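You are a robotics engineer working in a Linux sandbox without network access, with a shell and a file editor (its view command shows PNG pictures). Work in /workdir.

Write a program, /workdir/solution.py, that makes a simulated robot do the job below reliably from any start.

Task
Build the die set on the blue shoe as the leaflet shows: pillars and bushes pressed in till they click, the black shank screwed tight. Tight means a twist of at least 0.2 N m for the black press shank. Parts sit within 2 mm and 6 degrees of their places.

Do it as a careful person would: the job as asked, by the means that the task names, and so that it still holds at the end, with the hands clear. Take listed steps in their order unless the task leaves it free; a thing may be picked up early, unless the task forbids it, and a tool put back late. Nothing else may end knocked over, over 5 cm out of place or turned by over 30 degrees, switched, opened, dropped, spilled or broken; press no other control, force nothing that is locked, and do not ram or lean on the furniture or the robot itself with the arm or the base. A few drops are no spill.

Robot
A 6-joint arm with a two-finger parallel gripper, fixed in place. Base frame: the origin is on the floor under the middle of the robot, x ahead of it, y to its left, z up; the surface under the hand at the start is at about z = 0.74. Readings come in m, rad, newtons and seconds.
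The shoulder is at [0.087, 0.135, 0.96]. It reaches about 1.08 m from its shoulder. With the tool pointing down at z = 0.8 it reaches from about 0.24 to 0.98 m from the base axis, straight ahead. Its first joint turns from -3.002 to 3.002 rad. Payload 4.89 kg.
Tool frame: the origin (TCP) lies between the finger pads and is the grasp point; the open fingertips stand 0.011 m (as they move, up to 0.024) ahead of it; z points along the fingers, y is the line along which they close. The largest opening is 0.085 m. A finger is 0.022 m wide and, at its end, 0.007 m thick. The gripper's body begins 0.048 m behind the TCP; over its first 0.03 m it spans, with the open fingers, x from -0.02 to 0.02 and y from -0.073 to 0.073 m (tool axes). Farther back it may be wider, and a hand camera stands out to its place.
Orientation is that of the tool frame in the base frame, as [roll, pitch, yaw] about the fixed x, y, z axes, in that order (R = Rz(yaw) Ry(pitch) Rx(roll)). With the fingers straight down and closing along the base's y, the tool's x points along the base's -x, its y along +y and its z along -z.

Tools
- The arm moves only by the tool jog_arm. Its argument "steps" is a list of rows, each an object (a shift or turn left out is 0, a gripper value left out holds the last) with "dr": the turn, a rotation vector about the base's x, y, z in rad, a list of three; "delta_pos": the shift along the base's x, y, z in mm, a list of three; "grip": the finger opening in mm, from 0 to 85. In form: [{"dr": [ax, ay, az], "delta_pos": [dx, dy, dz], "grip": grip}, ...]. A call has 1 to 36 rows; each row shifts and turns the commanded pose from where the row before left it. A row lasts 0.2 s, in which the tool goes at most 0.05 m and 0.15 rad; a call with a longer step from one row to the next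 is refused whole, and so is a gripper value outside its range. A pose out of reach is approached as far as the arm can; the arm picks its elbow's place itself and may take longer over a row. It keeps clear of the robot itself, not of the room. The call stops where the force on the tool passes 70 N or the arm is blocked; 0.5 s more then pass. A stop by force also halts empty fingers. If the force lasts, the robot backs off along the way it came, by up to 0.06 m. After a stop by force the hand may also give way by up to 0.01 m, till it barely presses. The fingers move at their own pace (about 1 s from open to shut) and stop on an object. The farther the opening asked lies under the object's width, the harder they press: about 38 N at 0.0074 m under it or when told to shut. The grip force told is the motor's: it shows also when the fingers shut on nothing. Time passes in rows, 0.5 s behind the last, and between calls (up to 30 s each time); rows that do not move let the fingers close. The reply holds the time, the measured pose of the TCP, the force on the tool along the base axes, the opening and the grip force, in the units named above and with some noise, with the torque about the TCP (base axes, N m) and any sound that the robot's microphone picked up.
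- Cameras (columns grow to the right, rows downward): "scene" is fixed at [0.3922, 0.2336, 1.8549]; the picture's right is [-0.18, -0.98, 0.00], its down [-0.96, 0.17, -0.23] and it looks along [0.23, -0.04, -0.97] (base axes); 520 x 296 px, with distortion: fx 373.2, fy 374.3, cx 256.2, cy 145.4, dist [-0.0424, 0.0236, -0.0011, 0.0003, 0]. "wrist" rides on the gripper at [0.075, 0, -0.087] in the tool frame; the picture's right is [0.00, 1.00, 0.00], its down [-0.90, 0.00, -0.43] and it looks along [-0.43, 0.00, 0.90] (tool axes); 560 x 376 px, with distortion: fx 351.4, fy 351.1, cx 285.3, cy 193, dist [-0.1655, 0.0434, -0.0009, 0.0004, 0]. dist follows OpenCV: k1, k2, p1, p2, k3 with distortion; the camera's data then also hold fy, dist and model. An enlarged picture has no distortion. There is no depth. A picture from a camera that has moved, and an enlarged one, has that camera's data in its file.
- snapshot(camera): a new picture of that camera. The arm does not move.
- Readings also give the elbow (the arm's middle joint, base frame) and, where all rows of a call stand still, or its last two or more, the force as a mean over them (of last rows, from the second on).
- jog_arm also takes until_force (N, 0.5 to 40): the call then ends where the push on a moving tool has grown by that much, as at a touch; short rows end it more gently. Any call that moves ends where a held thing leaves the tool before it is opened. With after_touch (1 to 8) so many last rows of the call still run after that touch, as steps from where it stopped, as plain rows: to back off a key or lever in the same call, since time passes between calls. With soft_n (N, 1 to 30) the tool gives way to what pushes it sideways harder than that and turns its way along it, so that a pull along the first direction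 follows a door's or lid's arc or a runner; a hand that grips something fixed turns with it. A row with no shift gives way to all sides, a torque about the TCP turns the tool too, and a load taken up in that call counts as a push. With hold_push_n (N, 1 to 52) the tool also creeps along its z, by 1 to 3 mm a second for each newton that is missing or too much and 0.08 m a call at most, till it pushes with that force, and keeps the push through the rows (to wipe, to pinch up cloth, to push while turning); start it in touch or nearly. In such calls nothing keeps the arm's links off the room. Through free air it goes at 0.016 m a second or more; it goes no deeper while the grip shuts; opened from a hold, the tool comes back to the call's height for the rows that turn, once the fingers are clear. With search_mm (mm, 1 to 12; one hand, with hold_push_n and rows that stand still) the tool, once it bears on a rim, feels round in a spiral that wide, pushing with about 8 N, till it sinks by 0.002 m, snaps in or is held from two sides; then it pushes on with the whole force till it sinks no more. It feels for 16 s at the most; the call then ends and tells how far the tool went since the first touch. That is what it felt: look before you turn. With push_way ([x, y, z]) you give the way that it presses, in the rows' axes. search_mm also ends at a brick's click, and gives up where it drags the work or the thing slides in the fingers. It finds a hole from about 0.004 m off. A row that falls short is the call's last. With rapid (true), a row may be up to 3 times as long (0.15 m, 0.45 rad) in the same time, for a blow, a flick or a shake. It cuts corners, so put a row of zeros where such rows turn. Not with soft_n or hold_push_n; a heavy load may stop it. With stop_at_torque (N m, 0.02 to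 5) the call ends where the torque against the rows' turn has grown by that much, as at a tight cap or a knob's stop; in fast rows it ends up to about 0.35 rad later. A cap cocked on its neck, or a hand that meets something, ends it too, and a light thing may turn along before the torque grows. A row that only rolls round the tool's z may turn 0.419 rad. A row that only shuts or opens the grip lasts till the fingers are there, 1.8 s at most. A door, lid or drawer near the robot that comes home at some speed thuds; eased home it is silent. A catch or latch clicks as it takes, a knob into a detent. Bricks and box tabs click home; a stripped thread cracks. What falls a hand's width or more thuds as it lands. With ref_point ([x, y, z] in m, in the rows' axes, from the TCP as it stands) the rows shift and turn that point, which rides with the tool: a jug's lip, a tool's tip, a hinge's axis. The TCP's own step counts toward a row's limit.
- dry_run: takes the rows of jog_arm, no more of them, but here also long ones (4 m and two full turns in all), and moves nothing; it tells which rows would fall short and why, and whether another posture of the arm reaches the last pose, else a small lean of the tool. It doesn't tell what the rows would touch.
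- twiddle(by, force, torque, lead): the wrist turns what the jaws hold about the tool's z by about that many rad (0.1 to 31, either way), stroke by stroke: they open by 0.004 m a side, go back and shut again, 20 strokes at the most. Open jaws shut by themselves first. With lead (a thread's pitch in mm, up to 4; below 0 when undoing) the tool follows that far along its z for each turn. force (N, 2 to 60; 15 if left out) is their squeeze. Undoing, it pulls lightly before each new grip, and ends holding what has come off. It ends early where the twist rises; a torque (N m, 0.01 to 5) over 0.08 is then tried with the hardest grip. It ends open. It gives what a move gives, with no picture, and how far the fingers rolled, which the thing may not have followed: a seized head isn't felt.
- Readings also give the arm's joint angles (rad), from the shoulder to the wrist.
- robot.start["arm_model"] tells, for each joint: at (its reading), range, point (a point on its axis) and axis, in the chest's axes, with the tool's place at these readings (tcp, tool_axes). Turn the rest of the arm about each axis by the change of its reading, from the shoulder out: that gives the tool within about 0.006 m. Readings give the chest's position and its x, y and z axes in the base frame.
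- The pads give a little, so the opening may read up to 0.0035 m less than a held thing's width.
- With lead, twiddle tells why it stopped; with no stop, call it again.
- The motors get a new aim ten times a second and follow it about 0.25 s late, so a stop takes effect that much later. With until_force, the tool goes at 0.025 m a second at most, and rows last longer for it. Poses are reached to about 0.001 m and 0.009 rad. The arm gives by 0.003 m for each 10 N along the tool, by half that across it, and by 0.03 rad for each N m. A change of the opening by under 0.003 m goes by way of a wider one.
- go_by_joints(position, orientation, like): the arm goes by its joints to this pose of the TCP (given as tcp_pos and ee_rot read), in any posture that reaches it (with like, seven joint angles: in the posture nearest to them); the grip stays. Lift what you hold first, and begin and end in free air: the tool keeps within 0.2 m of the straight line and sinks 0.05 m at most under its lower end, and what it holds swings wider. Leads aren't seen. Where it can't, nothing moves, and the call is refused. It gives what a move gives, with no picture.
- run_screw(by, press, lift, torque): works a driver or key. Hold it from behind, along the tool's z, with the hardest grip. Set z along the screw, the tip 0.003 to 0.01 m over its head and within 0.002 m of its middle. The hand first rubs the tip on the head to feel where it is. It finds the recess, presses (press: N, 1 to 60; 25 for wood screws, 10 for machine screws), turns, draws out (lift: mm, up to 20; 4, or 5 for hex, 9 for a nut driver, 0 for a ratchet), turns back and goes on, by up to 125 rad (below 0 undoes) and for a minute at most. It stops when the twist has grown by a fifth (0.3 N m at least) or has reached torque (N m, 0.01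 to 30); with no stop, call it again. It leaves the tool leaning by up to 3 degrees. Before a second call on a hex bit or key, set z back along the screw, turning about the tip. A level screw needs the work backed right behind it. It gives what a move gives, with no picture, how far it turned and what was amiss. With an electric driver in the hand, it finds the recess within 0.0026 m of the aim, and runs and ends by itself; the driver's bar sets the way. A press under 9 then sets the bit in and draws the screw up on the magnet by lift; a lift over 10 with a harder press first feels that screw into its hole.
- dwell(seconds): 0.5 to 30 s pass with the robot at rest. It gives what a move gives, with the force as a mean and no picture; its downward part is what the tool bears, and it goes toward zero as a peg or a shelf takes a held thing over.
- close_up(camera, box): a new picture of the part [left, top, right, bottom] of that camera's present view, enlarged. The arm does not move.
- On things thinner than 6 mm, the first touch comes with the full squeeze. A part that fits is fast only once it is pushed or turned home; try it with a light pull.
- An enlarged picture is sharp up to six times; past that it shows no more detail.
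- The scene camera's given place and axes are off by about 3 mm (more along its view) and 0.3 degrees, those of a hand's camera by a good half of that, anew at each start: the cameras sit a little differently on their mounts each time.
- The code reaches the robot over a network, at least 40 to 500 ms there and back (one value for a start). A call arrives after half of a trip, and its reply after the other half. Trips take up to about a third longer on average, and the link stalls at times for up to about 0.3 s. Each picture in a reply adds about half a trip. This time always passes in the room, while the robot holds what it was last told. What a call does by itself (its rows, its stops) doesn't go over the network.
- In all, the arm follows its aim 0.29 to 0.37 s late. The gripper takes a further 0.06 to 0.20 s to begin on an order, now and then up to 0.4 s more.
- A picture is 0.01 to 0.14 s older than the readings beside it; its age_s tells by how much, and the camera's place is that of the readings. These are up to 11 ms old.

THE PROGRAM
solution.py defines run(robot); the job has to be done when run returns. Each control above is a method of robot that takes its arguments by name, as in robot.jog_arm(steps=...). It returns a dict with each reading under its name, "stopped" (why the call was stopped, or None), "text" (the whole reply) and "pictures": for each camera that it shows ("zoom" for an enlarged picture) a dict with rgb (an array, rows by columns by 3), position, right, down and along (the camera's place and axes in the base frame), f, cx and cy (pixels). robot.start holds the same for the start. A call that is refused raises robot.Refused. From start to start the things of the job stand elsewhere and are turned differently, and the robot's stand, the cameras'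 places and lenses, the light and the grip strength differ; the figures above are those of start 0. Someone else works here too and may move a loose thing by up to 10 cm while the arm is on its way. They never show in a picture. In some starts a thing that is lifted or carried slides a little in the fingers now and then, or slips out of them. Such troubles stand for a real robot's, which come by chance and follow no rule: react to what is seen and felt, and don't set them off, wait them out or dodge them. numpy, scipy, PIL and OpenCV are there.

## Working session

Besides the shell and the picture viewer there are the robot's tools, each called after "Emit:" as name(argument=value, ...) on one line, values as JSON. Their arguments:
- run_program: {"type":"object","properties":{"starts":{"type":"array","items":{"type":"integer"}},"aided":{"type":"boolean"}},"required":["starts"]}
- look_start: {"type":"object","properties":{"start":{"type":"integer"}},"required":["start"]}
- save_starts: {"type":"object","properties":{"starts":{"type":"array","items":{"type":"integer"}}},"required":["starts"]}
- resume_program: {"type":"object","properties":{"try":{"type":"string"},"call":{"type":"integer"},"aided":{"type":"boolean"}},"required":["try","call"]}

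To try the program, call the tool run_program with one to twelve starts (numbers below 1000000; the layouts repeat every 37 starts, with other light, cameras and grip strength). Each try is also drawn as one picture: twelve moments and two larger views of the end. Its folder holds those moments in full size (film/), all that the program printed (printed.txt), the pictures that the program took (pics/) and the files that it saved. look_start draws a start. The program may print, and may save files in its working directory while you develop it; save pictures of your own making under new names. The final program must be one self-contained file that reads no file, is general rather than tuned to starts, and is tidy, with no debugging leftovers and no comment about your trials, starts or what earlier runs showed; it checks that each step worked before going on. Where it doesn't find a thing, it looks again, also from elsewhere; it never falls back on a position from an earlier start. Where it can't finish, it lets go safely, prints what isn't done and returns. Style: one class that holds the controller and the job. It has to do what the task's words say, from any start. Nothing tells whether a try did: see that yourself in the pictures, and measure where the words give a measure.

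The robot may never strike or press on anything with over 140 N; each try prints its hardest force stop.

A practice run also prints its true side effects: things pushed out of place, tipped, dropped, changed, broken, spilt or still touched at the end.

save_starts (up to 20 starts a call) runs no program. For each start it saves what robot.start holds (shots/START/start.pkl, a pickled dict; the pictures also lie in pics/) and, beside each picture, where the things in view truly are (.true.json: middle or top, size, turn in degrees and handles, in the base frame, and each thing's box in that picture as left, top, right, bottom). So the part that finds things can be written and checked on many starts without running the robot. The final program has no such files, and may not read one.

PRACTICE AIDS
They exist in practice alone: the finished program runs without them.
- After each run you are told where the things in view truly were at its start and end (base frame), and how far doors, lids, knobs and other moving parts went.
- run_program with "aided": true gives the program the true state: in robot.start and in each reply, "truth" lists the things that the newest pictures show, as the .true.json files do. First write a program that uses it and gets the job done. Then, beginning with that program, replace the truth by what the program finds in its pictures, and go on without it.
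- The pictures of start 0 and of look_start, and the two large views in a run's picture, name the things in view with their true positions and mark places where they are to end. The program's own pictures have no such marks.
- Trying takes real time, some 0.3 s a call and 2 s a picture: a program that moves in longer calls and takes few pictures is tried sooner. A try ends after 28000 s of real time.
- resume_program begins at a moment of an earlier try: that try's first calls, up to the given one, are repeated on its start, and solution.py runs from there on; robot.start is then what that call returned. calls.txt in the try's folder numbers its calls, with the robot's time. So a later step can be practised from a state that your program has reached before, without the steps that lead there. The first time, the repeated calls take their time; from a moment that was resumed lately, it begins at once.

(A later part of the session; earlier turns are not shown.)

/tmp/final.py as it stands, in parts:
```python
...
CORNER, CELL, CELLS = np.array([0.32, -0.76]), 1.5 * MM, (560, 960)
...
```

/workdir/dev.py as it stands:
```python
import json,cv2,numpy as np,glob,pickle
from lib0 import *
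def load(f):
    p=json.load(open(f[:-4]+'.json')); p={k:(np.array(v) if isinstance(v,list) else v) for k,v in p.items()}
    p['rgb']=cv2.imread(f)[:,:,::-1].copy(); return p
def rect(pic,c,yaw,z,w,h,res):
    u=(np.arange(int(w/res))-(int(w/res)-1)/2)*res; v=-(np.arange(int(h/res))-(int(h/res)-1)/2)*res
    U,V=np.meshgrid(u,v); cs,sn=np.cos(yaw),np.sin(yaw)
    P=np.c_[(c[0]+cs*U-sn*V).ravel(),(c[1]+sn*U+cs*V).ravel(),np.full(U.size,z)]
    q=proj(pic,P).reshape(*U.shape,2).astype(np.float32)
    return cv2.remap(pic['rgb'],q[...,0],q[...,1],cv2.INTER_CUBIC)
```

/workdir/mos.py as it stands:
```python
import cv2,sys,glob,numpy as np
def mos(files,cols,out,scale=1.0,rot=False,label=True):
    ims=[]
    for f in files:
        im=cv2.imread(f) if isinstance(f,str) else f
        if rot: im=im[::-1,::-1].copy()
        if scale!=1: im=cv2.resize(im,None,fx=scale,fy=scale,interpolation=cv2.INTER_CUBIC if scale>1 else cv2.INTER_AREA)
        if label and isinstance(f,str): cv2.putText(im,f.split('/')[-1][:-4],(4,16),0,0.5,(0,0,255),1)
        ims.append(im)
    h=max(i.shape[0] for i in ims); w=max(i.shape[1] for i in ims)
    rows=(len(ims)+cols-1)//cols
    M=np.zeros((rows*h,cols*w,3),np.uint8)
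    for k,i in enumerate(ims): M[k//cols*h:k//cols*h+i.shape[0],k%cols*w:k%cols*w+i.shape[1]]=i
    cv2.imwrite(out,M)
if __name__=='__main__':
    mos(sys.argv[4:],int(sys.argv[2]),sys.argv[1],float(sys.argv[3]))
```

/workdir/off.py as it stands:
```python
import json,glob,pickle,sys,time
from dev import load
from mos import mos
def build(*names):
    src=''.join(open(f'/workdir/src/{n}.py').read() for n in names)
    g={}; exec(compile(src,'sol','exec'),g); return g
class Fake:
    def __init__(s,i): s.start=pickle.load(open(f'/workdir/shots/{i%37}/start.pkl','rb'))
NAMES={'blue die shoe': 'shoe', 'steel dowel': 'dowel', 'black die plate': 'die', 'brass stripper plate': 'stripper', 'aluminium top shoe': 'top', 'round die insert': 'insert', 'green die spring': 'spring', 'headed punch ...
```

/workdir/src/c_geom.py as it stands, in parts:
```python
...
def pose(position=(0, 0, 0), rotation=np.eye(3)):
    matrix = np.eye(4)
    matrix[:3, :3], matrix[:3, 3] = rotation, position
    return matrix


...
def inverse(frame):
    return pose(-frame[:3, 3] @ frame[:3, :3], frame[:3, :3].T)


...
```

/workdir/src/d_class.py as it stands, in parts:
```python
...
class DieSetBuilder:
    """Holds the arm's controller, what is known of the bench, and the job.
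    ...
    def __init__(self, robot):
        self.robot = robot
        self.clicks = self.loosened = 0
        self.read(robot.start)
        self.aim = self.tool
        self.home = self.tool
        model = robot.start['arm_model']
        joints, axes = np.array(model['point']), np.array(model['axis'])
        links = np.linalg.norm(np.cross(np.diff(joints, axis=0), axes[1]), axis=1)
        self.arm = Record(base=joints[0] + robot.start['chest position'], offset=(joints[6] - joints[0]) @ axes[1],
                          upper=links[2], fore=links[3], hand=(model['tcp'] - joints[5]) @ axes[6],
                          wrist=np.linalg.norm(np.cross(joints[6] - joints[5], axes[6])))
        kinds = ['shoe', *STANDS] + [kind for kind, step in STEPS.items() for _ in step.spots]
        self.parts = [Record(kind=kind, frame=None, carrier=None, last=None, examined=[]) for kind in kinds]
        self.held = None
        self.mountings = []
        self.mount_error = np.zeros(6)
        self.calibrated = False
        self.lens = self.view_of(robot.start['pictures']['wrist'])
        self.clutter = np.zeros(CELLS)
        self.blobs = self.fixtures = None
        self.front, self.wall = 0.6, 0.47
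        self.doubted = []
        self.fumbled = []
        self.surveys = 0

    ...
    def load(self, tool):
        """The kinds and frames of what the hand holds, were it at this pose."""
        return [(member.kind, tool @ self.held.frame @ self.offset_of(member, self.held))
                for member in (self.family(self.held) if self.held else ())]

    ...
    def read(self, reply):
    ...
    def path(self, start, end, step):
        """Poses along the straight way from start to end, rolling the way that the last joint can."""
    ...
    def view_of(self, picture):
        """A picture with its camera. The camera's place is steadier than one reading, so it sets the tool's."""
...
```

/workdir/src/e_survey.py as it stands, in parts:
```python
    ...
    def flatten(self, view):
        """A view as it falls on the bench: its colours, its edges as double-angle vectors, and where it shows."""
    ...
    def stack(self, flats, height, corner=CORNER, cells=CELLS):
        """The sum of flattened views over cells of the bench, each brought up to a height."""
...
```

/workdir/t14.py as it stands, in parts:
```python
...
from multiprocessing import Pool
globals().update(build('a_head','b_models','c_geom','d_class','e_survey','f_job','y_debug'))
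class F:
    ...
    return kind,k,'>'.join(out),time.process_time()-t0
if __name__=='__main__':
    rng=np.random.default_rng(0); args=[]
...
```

View /workdir/v/a.png

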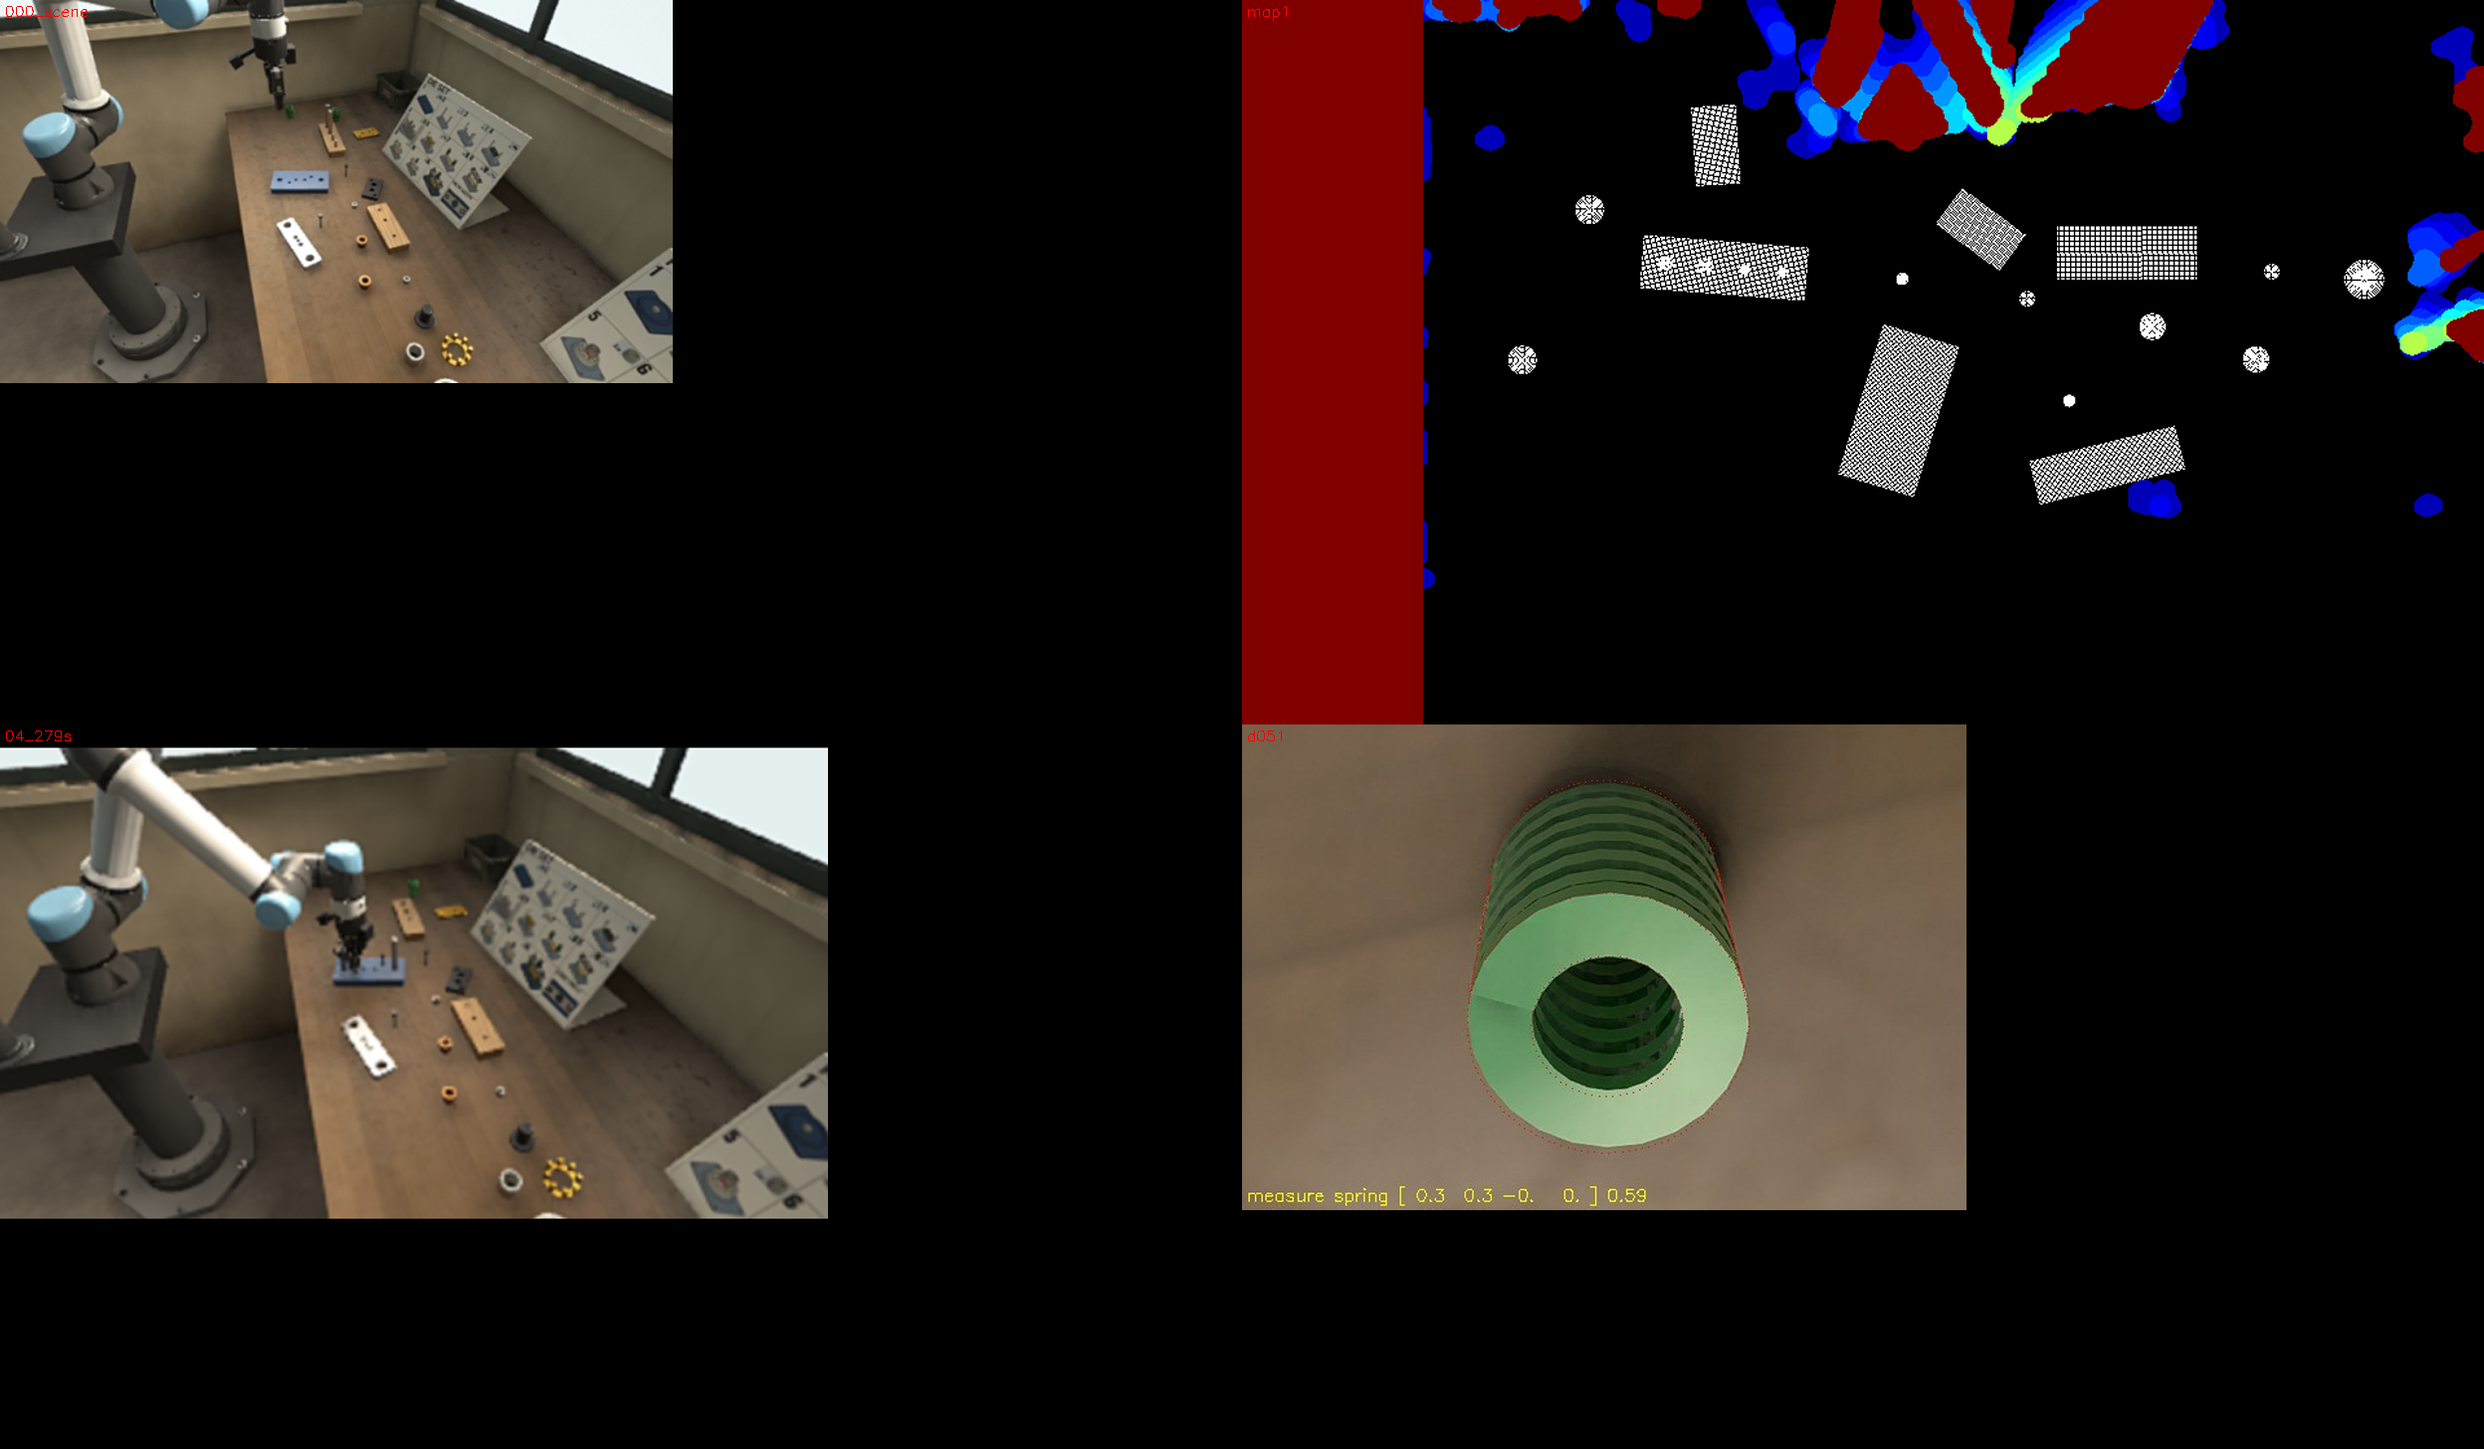

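```bash
cd /workdir; grep -l "leant\|blocked" runs/*/log.txt; cat > t15.py <<'EOF'
from off import *
import os,re,numpy as np,cv2
from multiprocessing import Pool
globals().update(build('a_head','b_models','c_geom','d_class','e_survey','f_job','y_debug'))
def one(d):
    n=int(d.split('start')[1])
    class F:
        start=pickle.load(open(f'/workdir/shots/{n%37}/start.pkl','rb'))
    b=DieSetBuilder(F); b.opening=0.0
    def view(f):
        p=load(f); axes=np.c_[p['right'],p['down'],p['along']]
        b.tool=pose(p['position'],axes)@inverse(b.mounting)
        return b.view_of(p)
    fs=sorted(glob.glob(d+'/pics/*_wrist.png'),key=lambda f:int(os.path.basename(f).split('_')[0]))[1:19]
    flats=[b.flatten(view(f)) for f in fs]
    tot=b.stack(flats,0.0); np.save(f'/tmp/tot{n}.npy',tot.astype(np.float16))
    ymax=max(float(m) for m in re.findall(r'found \w+ \[ *[\d.]+ +(-?[\d.]+)',open(d+'/log.txt').read().split('MISSING')[0]))
    c0=int((0.36-CORNER[1])/CELL)
    along=np.maximum(-tot[:,c0:,0],0); shown=tot[:,c0:,2]
    prof=cv2.dilate(along/(shown+0.7),np.ones((1,3)))[80:460].mean(0)
    k=prof.argmax(); y=0.36+k*CELL; rest=prof.copy(); rest[max(0,k-8):k+8]=0
    im=np.clip(along/(shown+0.7),0,1)*255; im=np.dstack([im,im,np.maximum(im,60*(shown<0.5))]).astype(np.uint8)[::-1,::-1]
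    im=np.ascontiguousarray(im); cv2.putText(im,str(n),(5,20),0,0.6,(0,255,255),2)
    return n%37,n,ymax,y,prof[k],0.36+rest.argmax()*CELL,rest.max(),im
if __name__=='__main__':
    ds=sorted(glob.glob('/workdir/runs/04[23]_start*'))
    with Pool(2) as P: R=sorted(P.map(one,ds,1),key=lambda r:r[:2])
    for r in R: print('L%d s%d ymax %.0f edge %.3f (%.2f) next %.3f (%.2f)'%r[:7])
    ims=[r[7] for r in R][:22]; ims+=[0*ims[0]]*(22-len(ims))
    cv2.imwrite('/workdir/v/a.png',cv2.resize(np.vstack([np.hstack(ims[:11]),np.hstack(ims[11:])]),None,fx=0.75,fy=0.75,interpolation=cv2.INTER_AREA))
EOF
OMP_NUM_THREADS=1 timeout 500 python3 t15.py
```

```text
runs/044_start125/log.txtmultiprocessing.pool.RemoteTraceback: 
"""
Traceback (most recent call last):
  File "/workdir/t15.py", line 17, in one
    ymax=max(float(m) for m in re.findall(r'found \w+ \[ *[\d.]+ +(-?[\d.]+)',open(d+'/log.txt').read().split('MISSING')[0]))
ValueError: max() iterable argument is empty
"""

The above exception was the direct cause of the following exception:

Traceback (most recent call last):
  File "/workdir/t15.py", line 27, in <module>
    with Pool(2) as P: R=sorted(P.map(one,ds,1),key=lambda r:r[:2])
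                                ~~~~~^^^^^^^^^^
ValueError: max() iterable argument is empty
```

View /workdir/v/a.png

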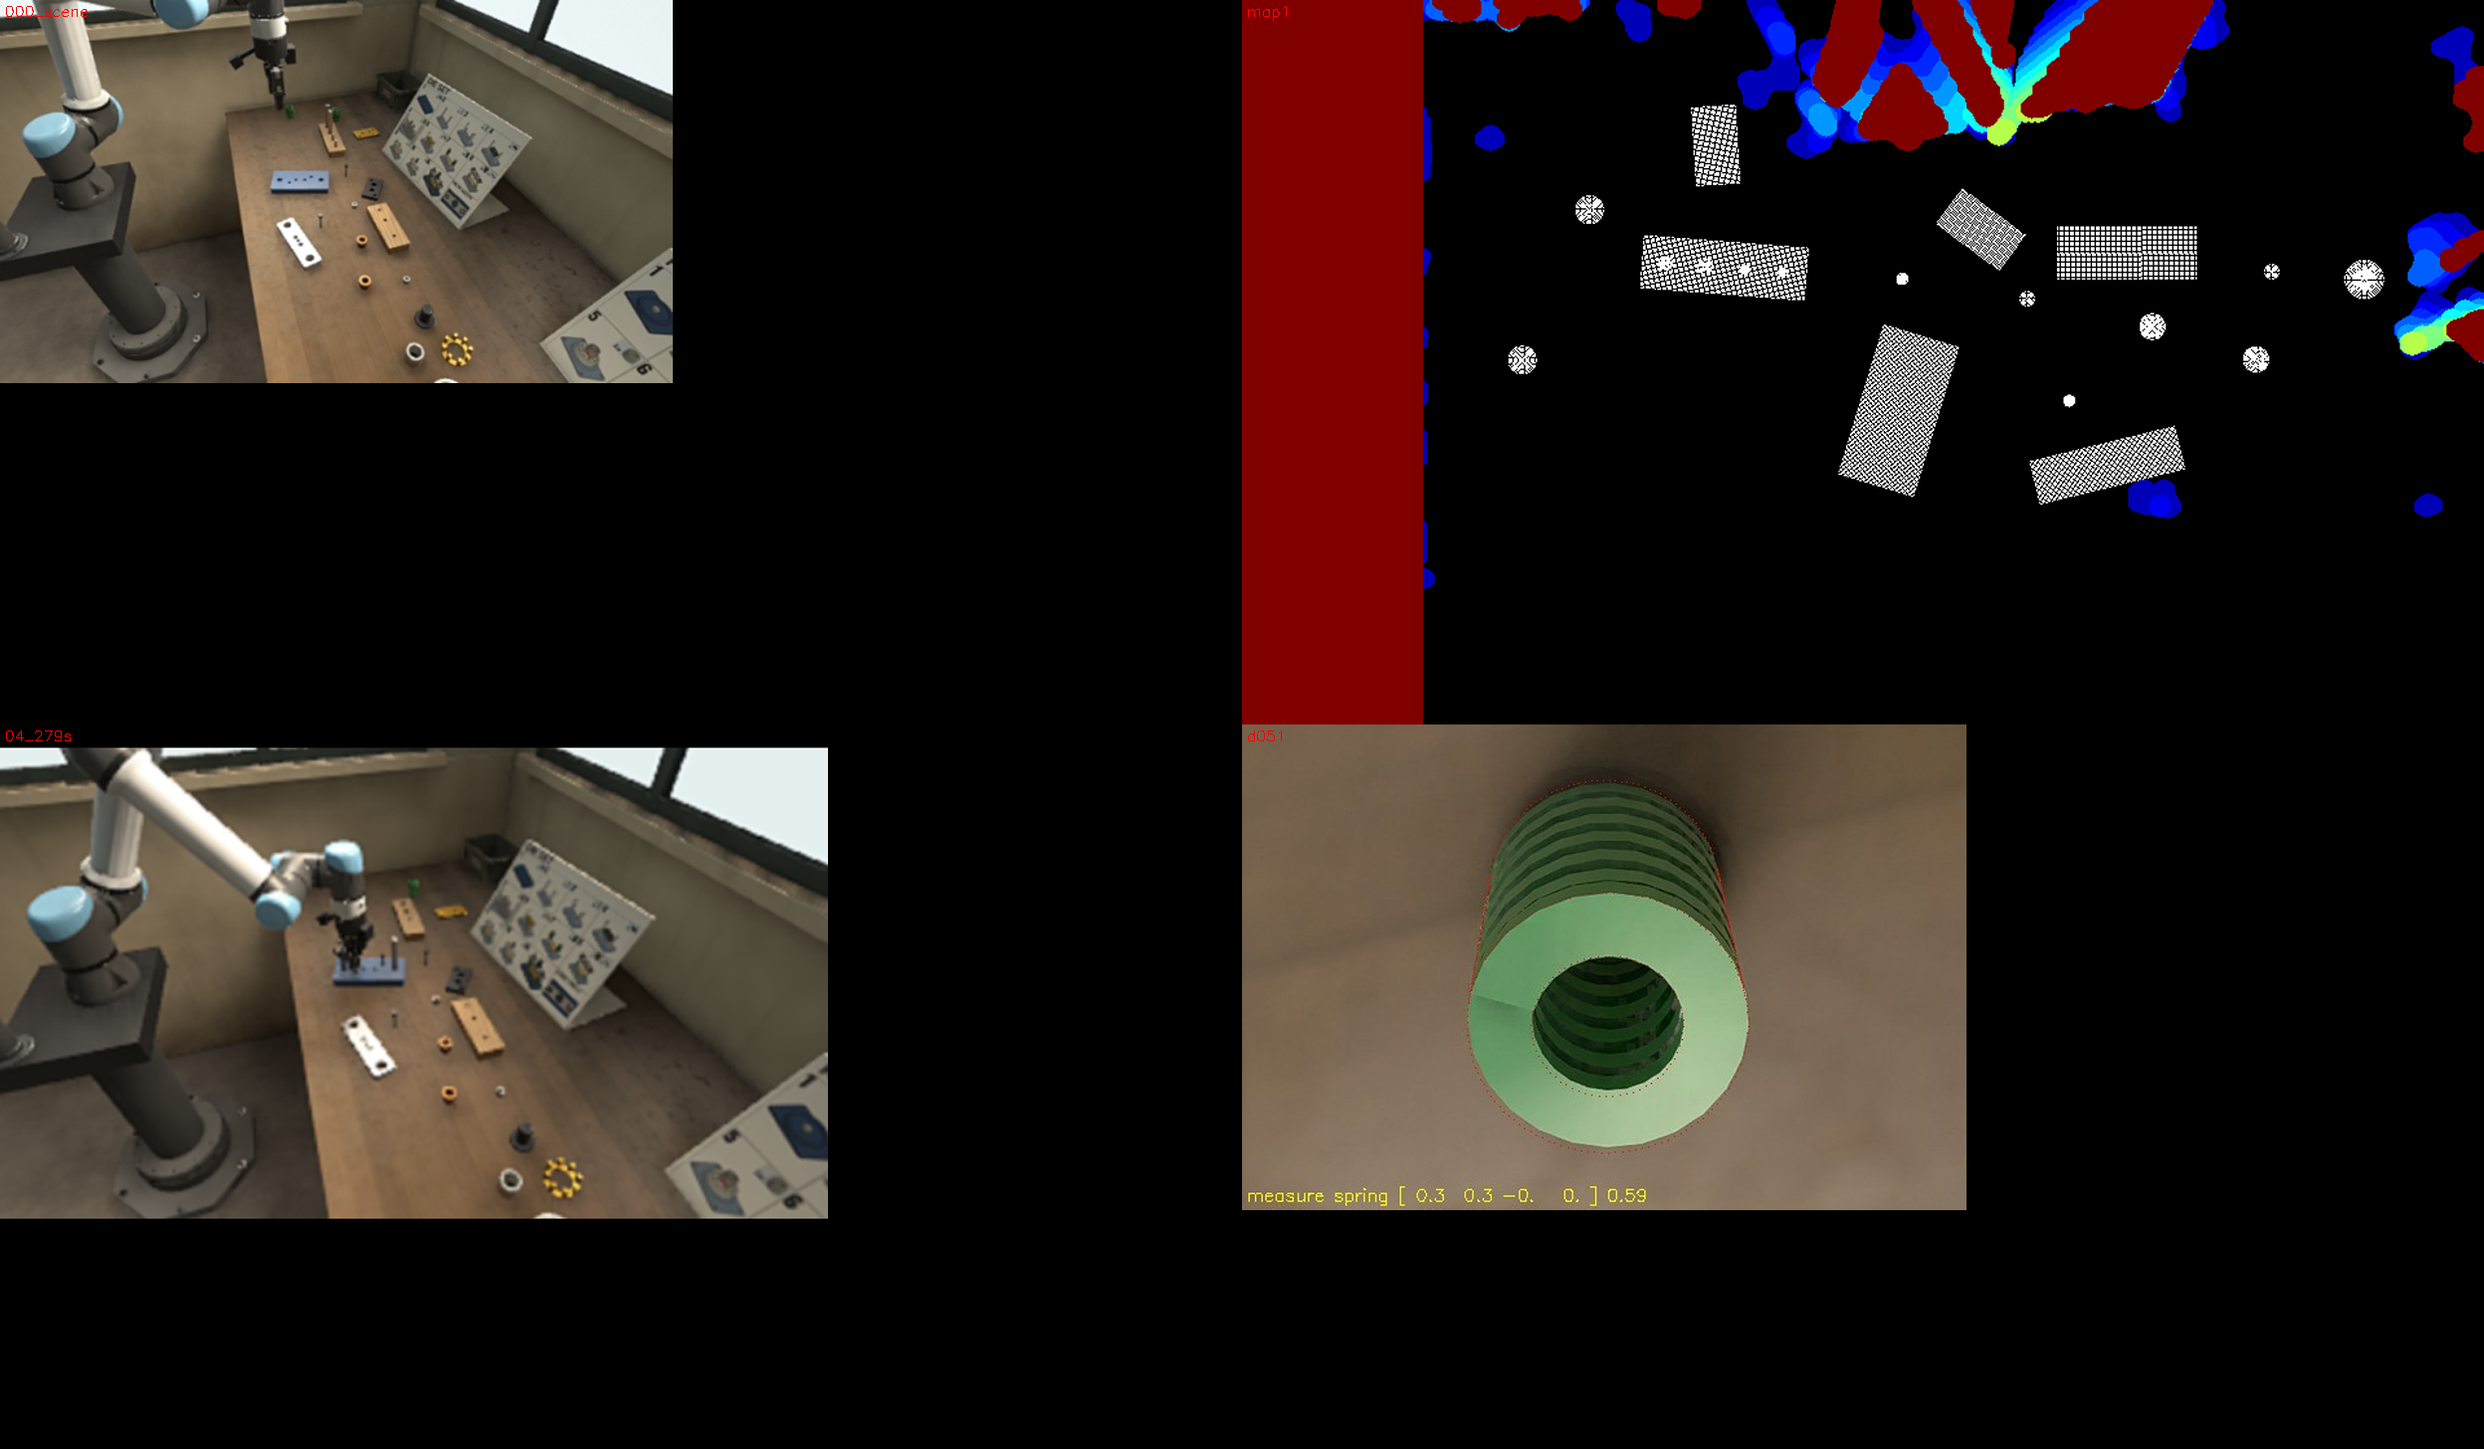

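```bash
cd /workdir; wc -l src/*; cat mkfinal; grep -n "def \|wall" src/d_class.py src/e_survey.py src/f_job.py | head -200
```

```text
    25 src/a_head.py
    54 src/b_models.py
   380 src/c_geom.py
   482 src/d_class.py
   338 src/e_survey.py
   630 src/f_job.py
    27 src/x_collect.py
   125 src/x_exp.py
    38 src/y_debug.py
     4 src/z_tail.py
  2103 total
#!/bin/bash
cd /workdir; cat src/{a_head,b_models,c_geom,d_class,e_survey,f_job,z_tail}.py | grep -v '#D$' > ${1:-solution.py}; python3 -m py_compile ${1:-solution.py}; wc -l ${1:-solution.py}; awk 'length>120{print NR": "$0}' ${1:-solution.py}
python3 - ${1:-solution.py} <<'PY'
import ast,sys,re,collections
src=open(sys.argv[1]).read(); t=ast.parse(src)
words=collections.Counter(re.findall(r'\w+',src))
for n in ast.walk(t):
    if isinstance(n,(ast.FunctionDef,ast.ClassDef)) and words[n.name]<2: print('unused def',n.name)
    if isinstance(n,ast.alias) and words[n.asname or n.name]<2: print('unused import',n.name)
    if isinstance(n,ast.FunctionDef):
        st={x.id for x in ast.walk(n) if isinstance(x,ast.Name) and isinstance(x.ctx,ast.Store)}|{a.arg for a in n.args.args}
        ld={x.id for x in ast.walk(n) if isinstance(x,ast.Name) and isinstance(x.ctx,ast.Load)}
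        if st-ld-{'_','self'}: print('unused local',n.name,st-ld-{'_','self'})
st={x.attr for x in ast.walk(t) if isinstance(x,ast.Attribute) and isinstance(x.ctx,ast.Store)}|{k.arg for x in ast.walk(t) if isinstance(x,ast.Call) and getattr(x.func,'id','')=='Record' for k in x.keywords if k.arg}
ld={x.attr for x in ast.walk(t) if isinstance(x,ast.Attribute) and isinstance(x.ctx,ast.Load)}
print('attrs never read',st-ld)
import builtins
names={x.id for x in ast.walk(t) if isinstance(x,ast.Name) and isinstance(x.ctx,ast.Load)}
defs={x.id for x in ast.walk(t) if isinstance(x,ast.Name) and isinstance(x.ctx,ast.Store)}|{x.name for x in ast.walk(t) if isinstance(x,(ast.FunctionDef,ast.ClassDef,ast.ExceptHandler))}|{x.arg for x in ast.walk(t) if isinstance(x,ast.arg)}|{(x.asname or x.name) for x in ast.walk(t) if isinstance(x,ast.alias)}
print('undefined',names-defs-set(dir(builtins)))
selfattrs={x.attr for x in ast.walk(t) if isinstance(x,ast.Attribute) and getattr(x.value,'id','')=='self'}
print('self attrs undefined',selfattrs-st-{x.name for x in ast.walk(t) if isinstance(x,ast.FunctionDef)})
PY
src/d_class.py:18:    def __init__(self, robot):
src/d_class.py:39:        self.front, self.wall = 0.6, 0.47
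src/d_class.py:46:    def root_of(self, part):
src/d_class.py:49:    def family(self, part):
src/d_class.py:53:    def offset_of(self, member, part):
src/d_class.py:56:    def frame_of(self, part):
src/d_class.py:60:    def resting(self):
src/d_class.py:65:    def missing(self):
src/d_class.py:68:    def lose(self, part):
src/d_class.py:73:    def count_loose(self, part, rise):
src/d_class.py:77:    def points_of(self, part):
src/d_class.py:80:    def laid(self, part, rotation, spot=(0, 0), floor=0.0, yaw=0.0):
src/d_class.py:87:    def bodies(self, parts):
src/d_class.py:90:    def overhang(self, plate, spot):
src/d_class.py:94:    def load(self, tool):
src/d_class.py:101:    def read(self, reply):
src/d_class.py:113:    def posture(self, tool):
src/d_class.py:130:    def path(self, start, end, step):
src/d_class.py:142:    def jog(self, rows, **options):
src/d_class.py:149:    def glide(self, *goals, step=0.045, grip=None, rest=0, **options):
src/d_class.py:162:    def set_grip(self, opening):
src/d_class.py:165:    def push_down(self, force, shifts=np.zeros((8, 3)), **options):
src/d_class.py:170:    def settle(self, goal, point=(0, 0, 0), within=0.35 * MM):
src/d_class.py:183:    def crowding(self, points, margins, scale, parts, target=None):
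src/d_class.py:197:    def hazard(self, tool, opening, scale=6 * MM, target=None, loaded=False):
src/d_class.py:208:    def lifted(self, tool, level, straight):
src/d_class.py:214:    def travel(self, goal, grip=None):
src/d_class.py:224:        def risk(route):
src/d_class.py:238:    def view_of(self, picture):
src/d_class.py:254:    def camera(self, view):
src/d_class.py:257:    def project(self, view, points):
src/d_class.py:270:    def foresee(self, tool, points):
src/d_class.py:275:    def look(self, points=None, margin=8 * MM):
src/d_class.py:288:    def sights(self, views, part, members=None):
src/d_class.py:298:    def outline(self, sight, frame):
src/d_class.py:315:    def points_shown(self, sights, frame):
src/d_class.py:318:    def edges_near(self, view, outline, reach):
src/d_class.py:335:    def motions(self, sight, place, values, outline):
src/d_class.py:340:    def search(self, sights, place, values, spans, slack):
src/d_class.py:360:    def polish(self, sights, place, values, spread, widths=(2.5, 1.5, 1.0, 0.8), fewest=30):
src/d_class.py:391:    def greenness(self, sights, frame):
src/d_class.py:401:    def slider(self, part, frame):
src/d_class.py:405:        def place(values):
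src/d_class.py:410:    def measure(self, part, views, play):
src/d_class.py:422:    def viewpoint(self, target, distance, rotation):
src/d_class.py:425:    def top_edges(self, part):
src/d_class.py:429:    def go_to_see(self, points, handy=None, unlike=None):
src/d_class.py:443:        def drawback(tool):
src/d_class.py:456:    def calibrate(self, shoe):
src/d_class.py:471:        def place(values):
src/e_survey.py:4:    def flatten(self, view):
src/e_survey.py:12:        def covered(bodies, grow):
src/e_survey.py:23:    def stack(self, flats, height, corner=CORNER, cells=CELLS):
src/e_survey.py:33:    def map_clutter(self, flats):
src/e_survey.py:35:        def disc(diameter):
src/e_survey.py:50:        # A plain wall shows no edges, so one is assumed a little to the left of everything that was ever found.
src/e_survey.py:51:        self.wall = max([self.wall] + [self.frame_of(part)[1, 3] + 0.052 for part in self.resting()])
src/e_survey.py:52:        self.clutter[:, int((self.wall - CORNER[1]) / CELL):] = 1.0
src/e_survey.py:54:    def is_fixture(self, point):
src/e_survey.py:58:    def plan_view(self, part, rest):
src/e_survey.py:70:    def candidates(self, flats, part, rest, floor, support, count):
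src/e_survey.py:105:    def vacant(self, part, frame):
src/e_survey.py:111:    def confirm(self, views, part, frame):
src/e_survey.py:125:    def floors(self, kind, plates):
src/e_survey.py:137:    def identify(self, views, flats, parts, least=0.5):
src/e_survey.py:152:    def leads(self, views, flats, part):
src/e_survey.py:180:    def fits_near(self, part, views, spot, floors, leaning):
src/e_survey.py:202:    def look_round(self, part, spot):
src/e_survey.py:218:    def examine(self, part, spot, least=0.42):
src/e_survey.py:228:    def mark_known(self, view):
src/e_survey.py:236:    def tour(self):
src/e_survey.py:251:    def survey(self, rounds):
src/e_survey.py:286:    def take_stock(self):
src/e_survey.py:298:    def find(self, kind, loose=True):
src/e_survey.py:308:    def remeasure(self, part, handy=None):
src/e_survey.py:323:    def locate(self, part, handy=None):
src/e_survey.py:330:    def expect(self, part):
src/f_job.py:4:    def approach_cost(self, tool, opening, target=None):
src/f_job.py:12:    def resting_cost(self, part, in_hand):
src/f_job.py:22:    def plan_grasp(self, part, seatable):
src/f_job.py:42:        def surcharge(grasp):
src/f_job.py:56:    def pick(self, part, seatable=lambda in_hand: False):
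src/f_job.py:93:    def lift_clear(self):
src/f_job.py:99:    def fit_hold(self, view, hold, freedom=1.0, spans=()):
src/f_job.py:103:        def place(values):
src/f_job.py:113:    def differs(self, seen, hold):
src/f_job.py:118:    def check_grip(self):
src/f_job.py:127:    def check_hold(self):
src/f_job.py:145:    def let_go(self, opening, frame, carrier=None):
src/f_job.py:154:    def withdraw(self, distance):
src/f_job.py:157:    def free_spots(self, kind):
src/f_job.py:166:    def set_down(self):
src/f_job.py:192:    def touch_poses(self, point, opening):
src/f_job.py:201:    def touch(self, tool, opening, force, proud=0.0):
src/f_job.py:209:    def bear_down(self, force):
src/f_job.py:215:    def drag(self, part):
src/f_job.py:234:        def hazard(plan):
src/f_job.py:251:    def move_aside(self, part):
src/f_job.py:257:    def neighbours(self, part, within):
src/f_job.py:264:    def lying_on(self, part):
src/f_job.py:273:    def make_room(self, part):
src/f_job.py:283:    def plan_seat(self, kind, carrier, spot, in_hand):
src/f_job.py:302:    def take(self, kind, carrier, spot):
src/f_job.py:304:        def seatable(in_hand):
src/f_job.py:322:    def offer(self, carrier, spot):
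src/f_job.py:326:        def plan_now():
src/f_job.py:332:        def above(rise):
src/f_job.py:350:    def gap(self, carrier, plan):
src/f_job.py:355:    def ease_in(self, carrier, plan):
src/f_job.py:374:    def sink(self, carrier, plan, allowed, force):
src/f_job.py:396:    def seat(self, carrier, spot):
src/f_job.py:410:    def press_home(self, part, gap, till_click):
src/f_job.py:427:    def press(self, part, force, proud):
src/f_job.py:447:    def see_gap(self, part, most, handy=None):
src/f_job.py:465:    def twiddle(self, by, **options):
src/f_job.py:476:    def wrench(self, width, earlier):
src/f_job.py:490:    def tighten(self, shank):
src/f_job.py:509:    def screw(self, carrier, spot):
src/f_job.py:533:    def open_places(self):
src/f_job.py:538:    def claim_stray(self, part, near=None):
src/f_job.py:558:    def find_strays(self):
src/f_job.py:570:    def press_again(self):
src/f_job.py:579:    def recover(self):
src/f_job.py:589:    def build(self):
src/f_job.py:614:    def finish(self):
src/f_job.py:624:    def run(self):
```

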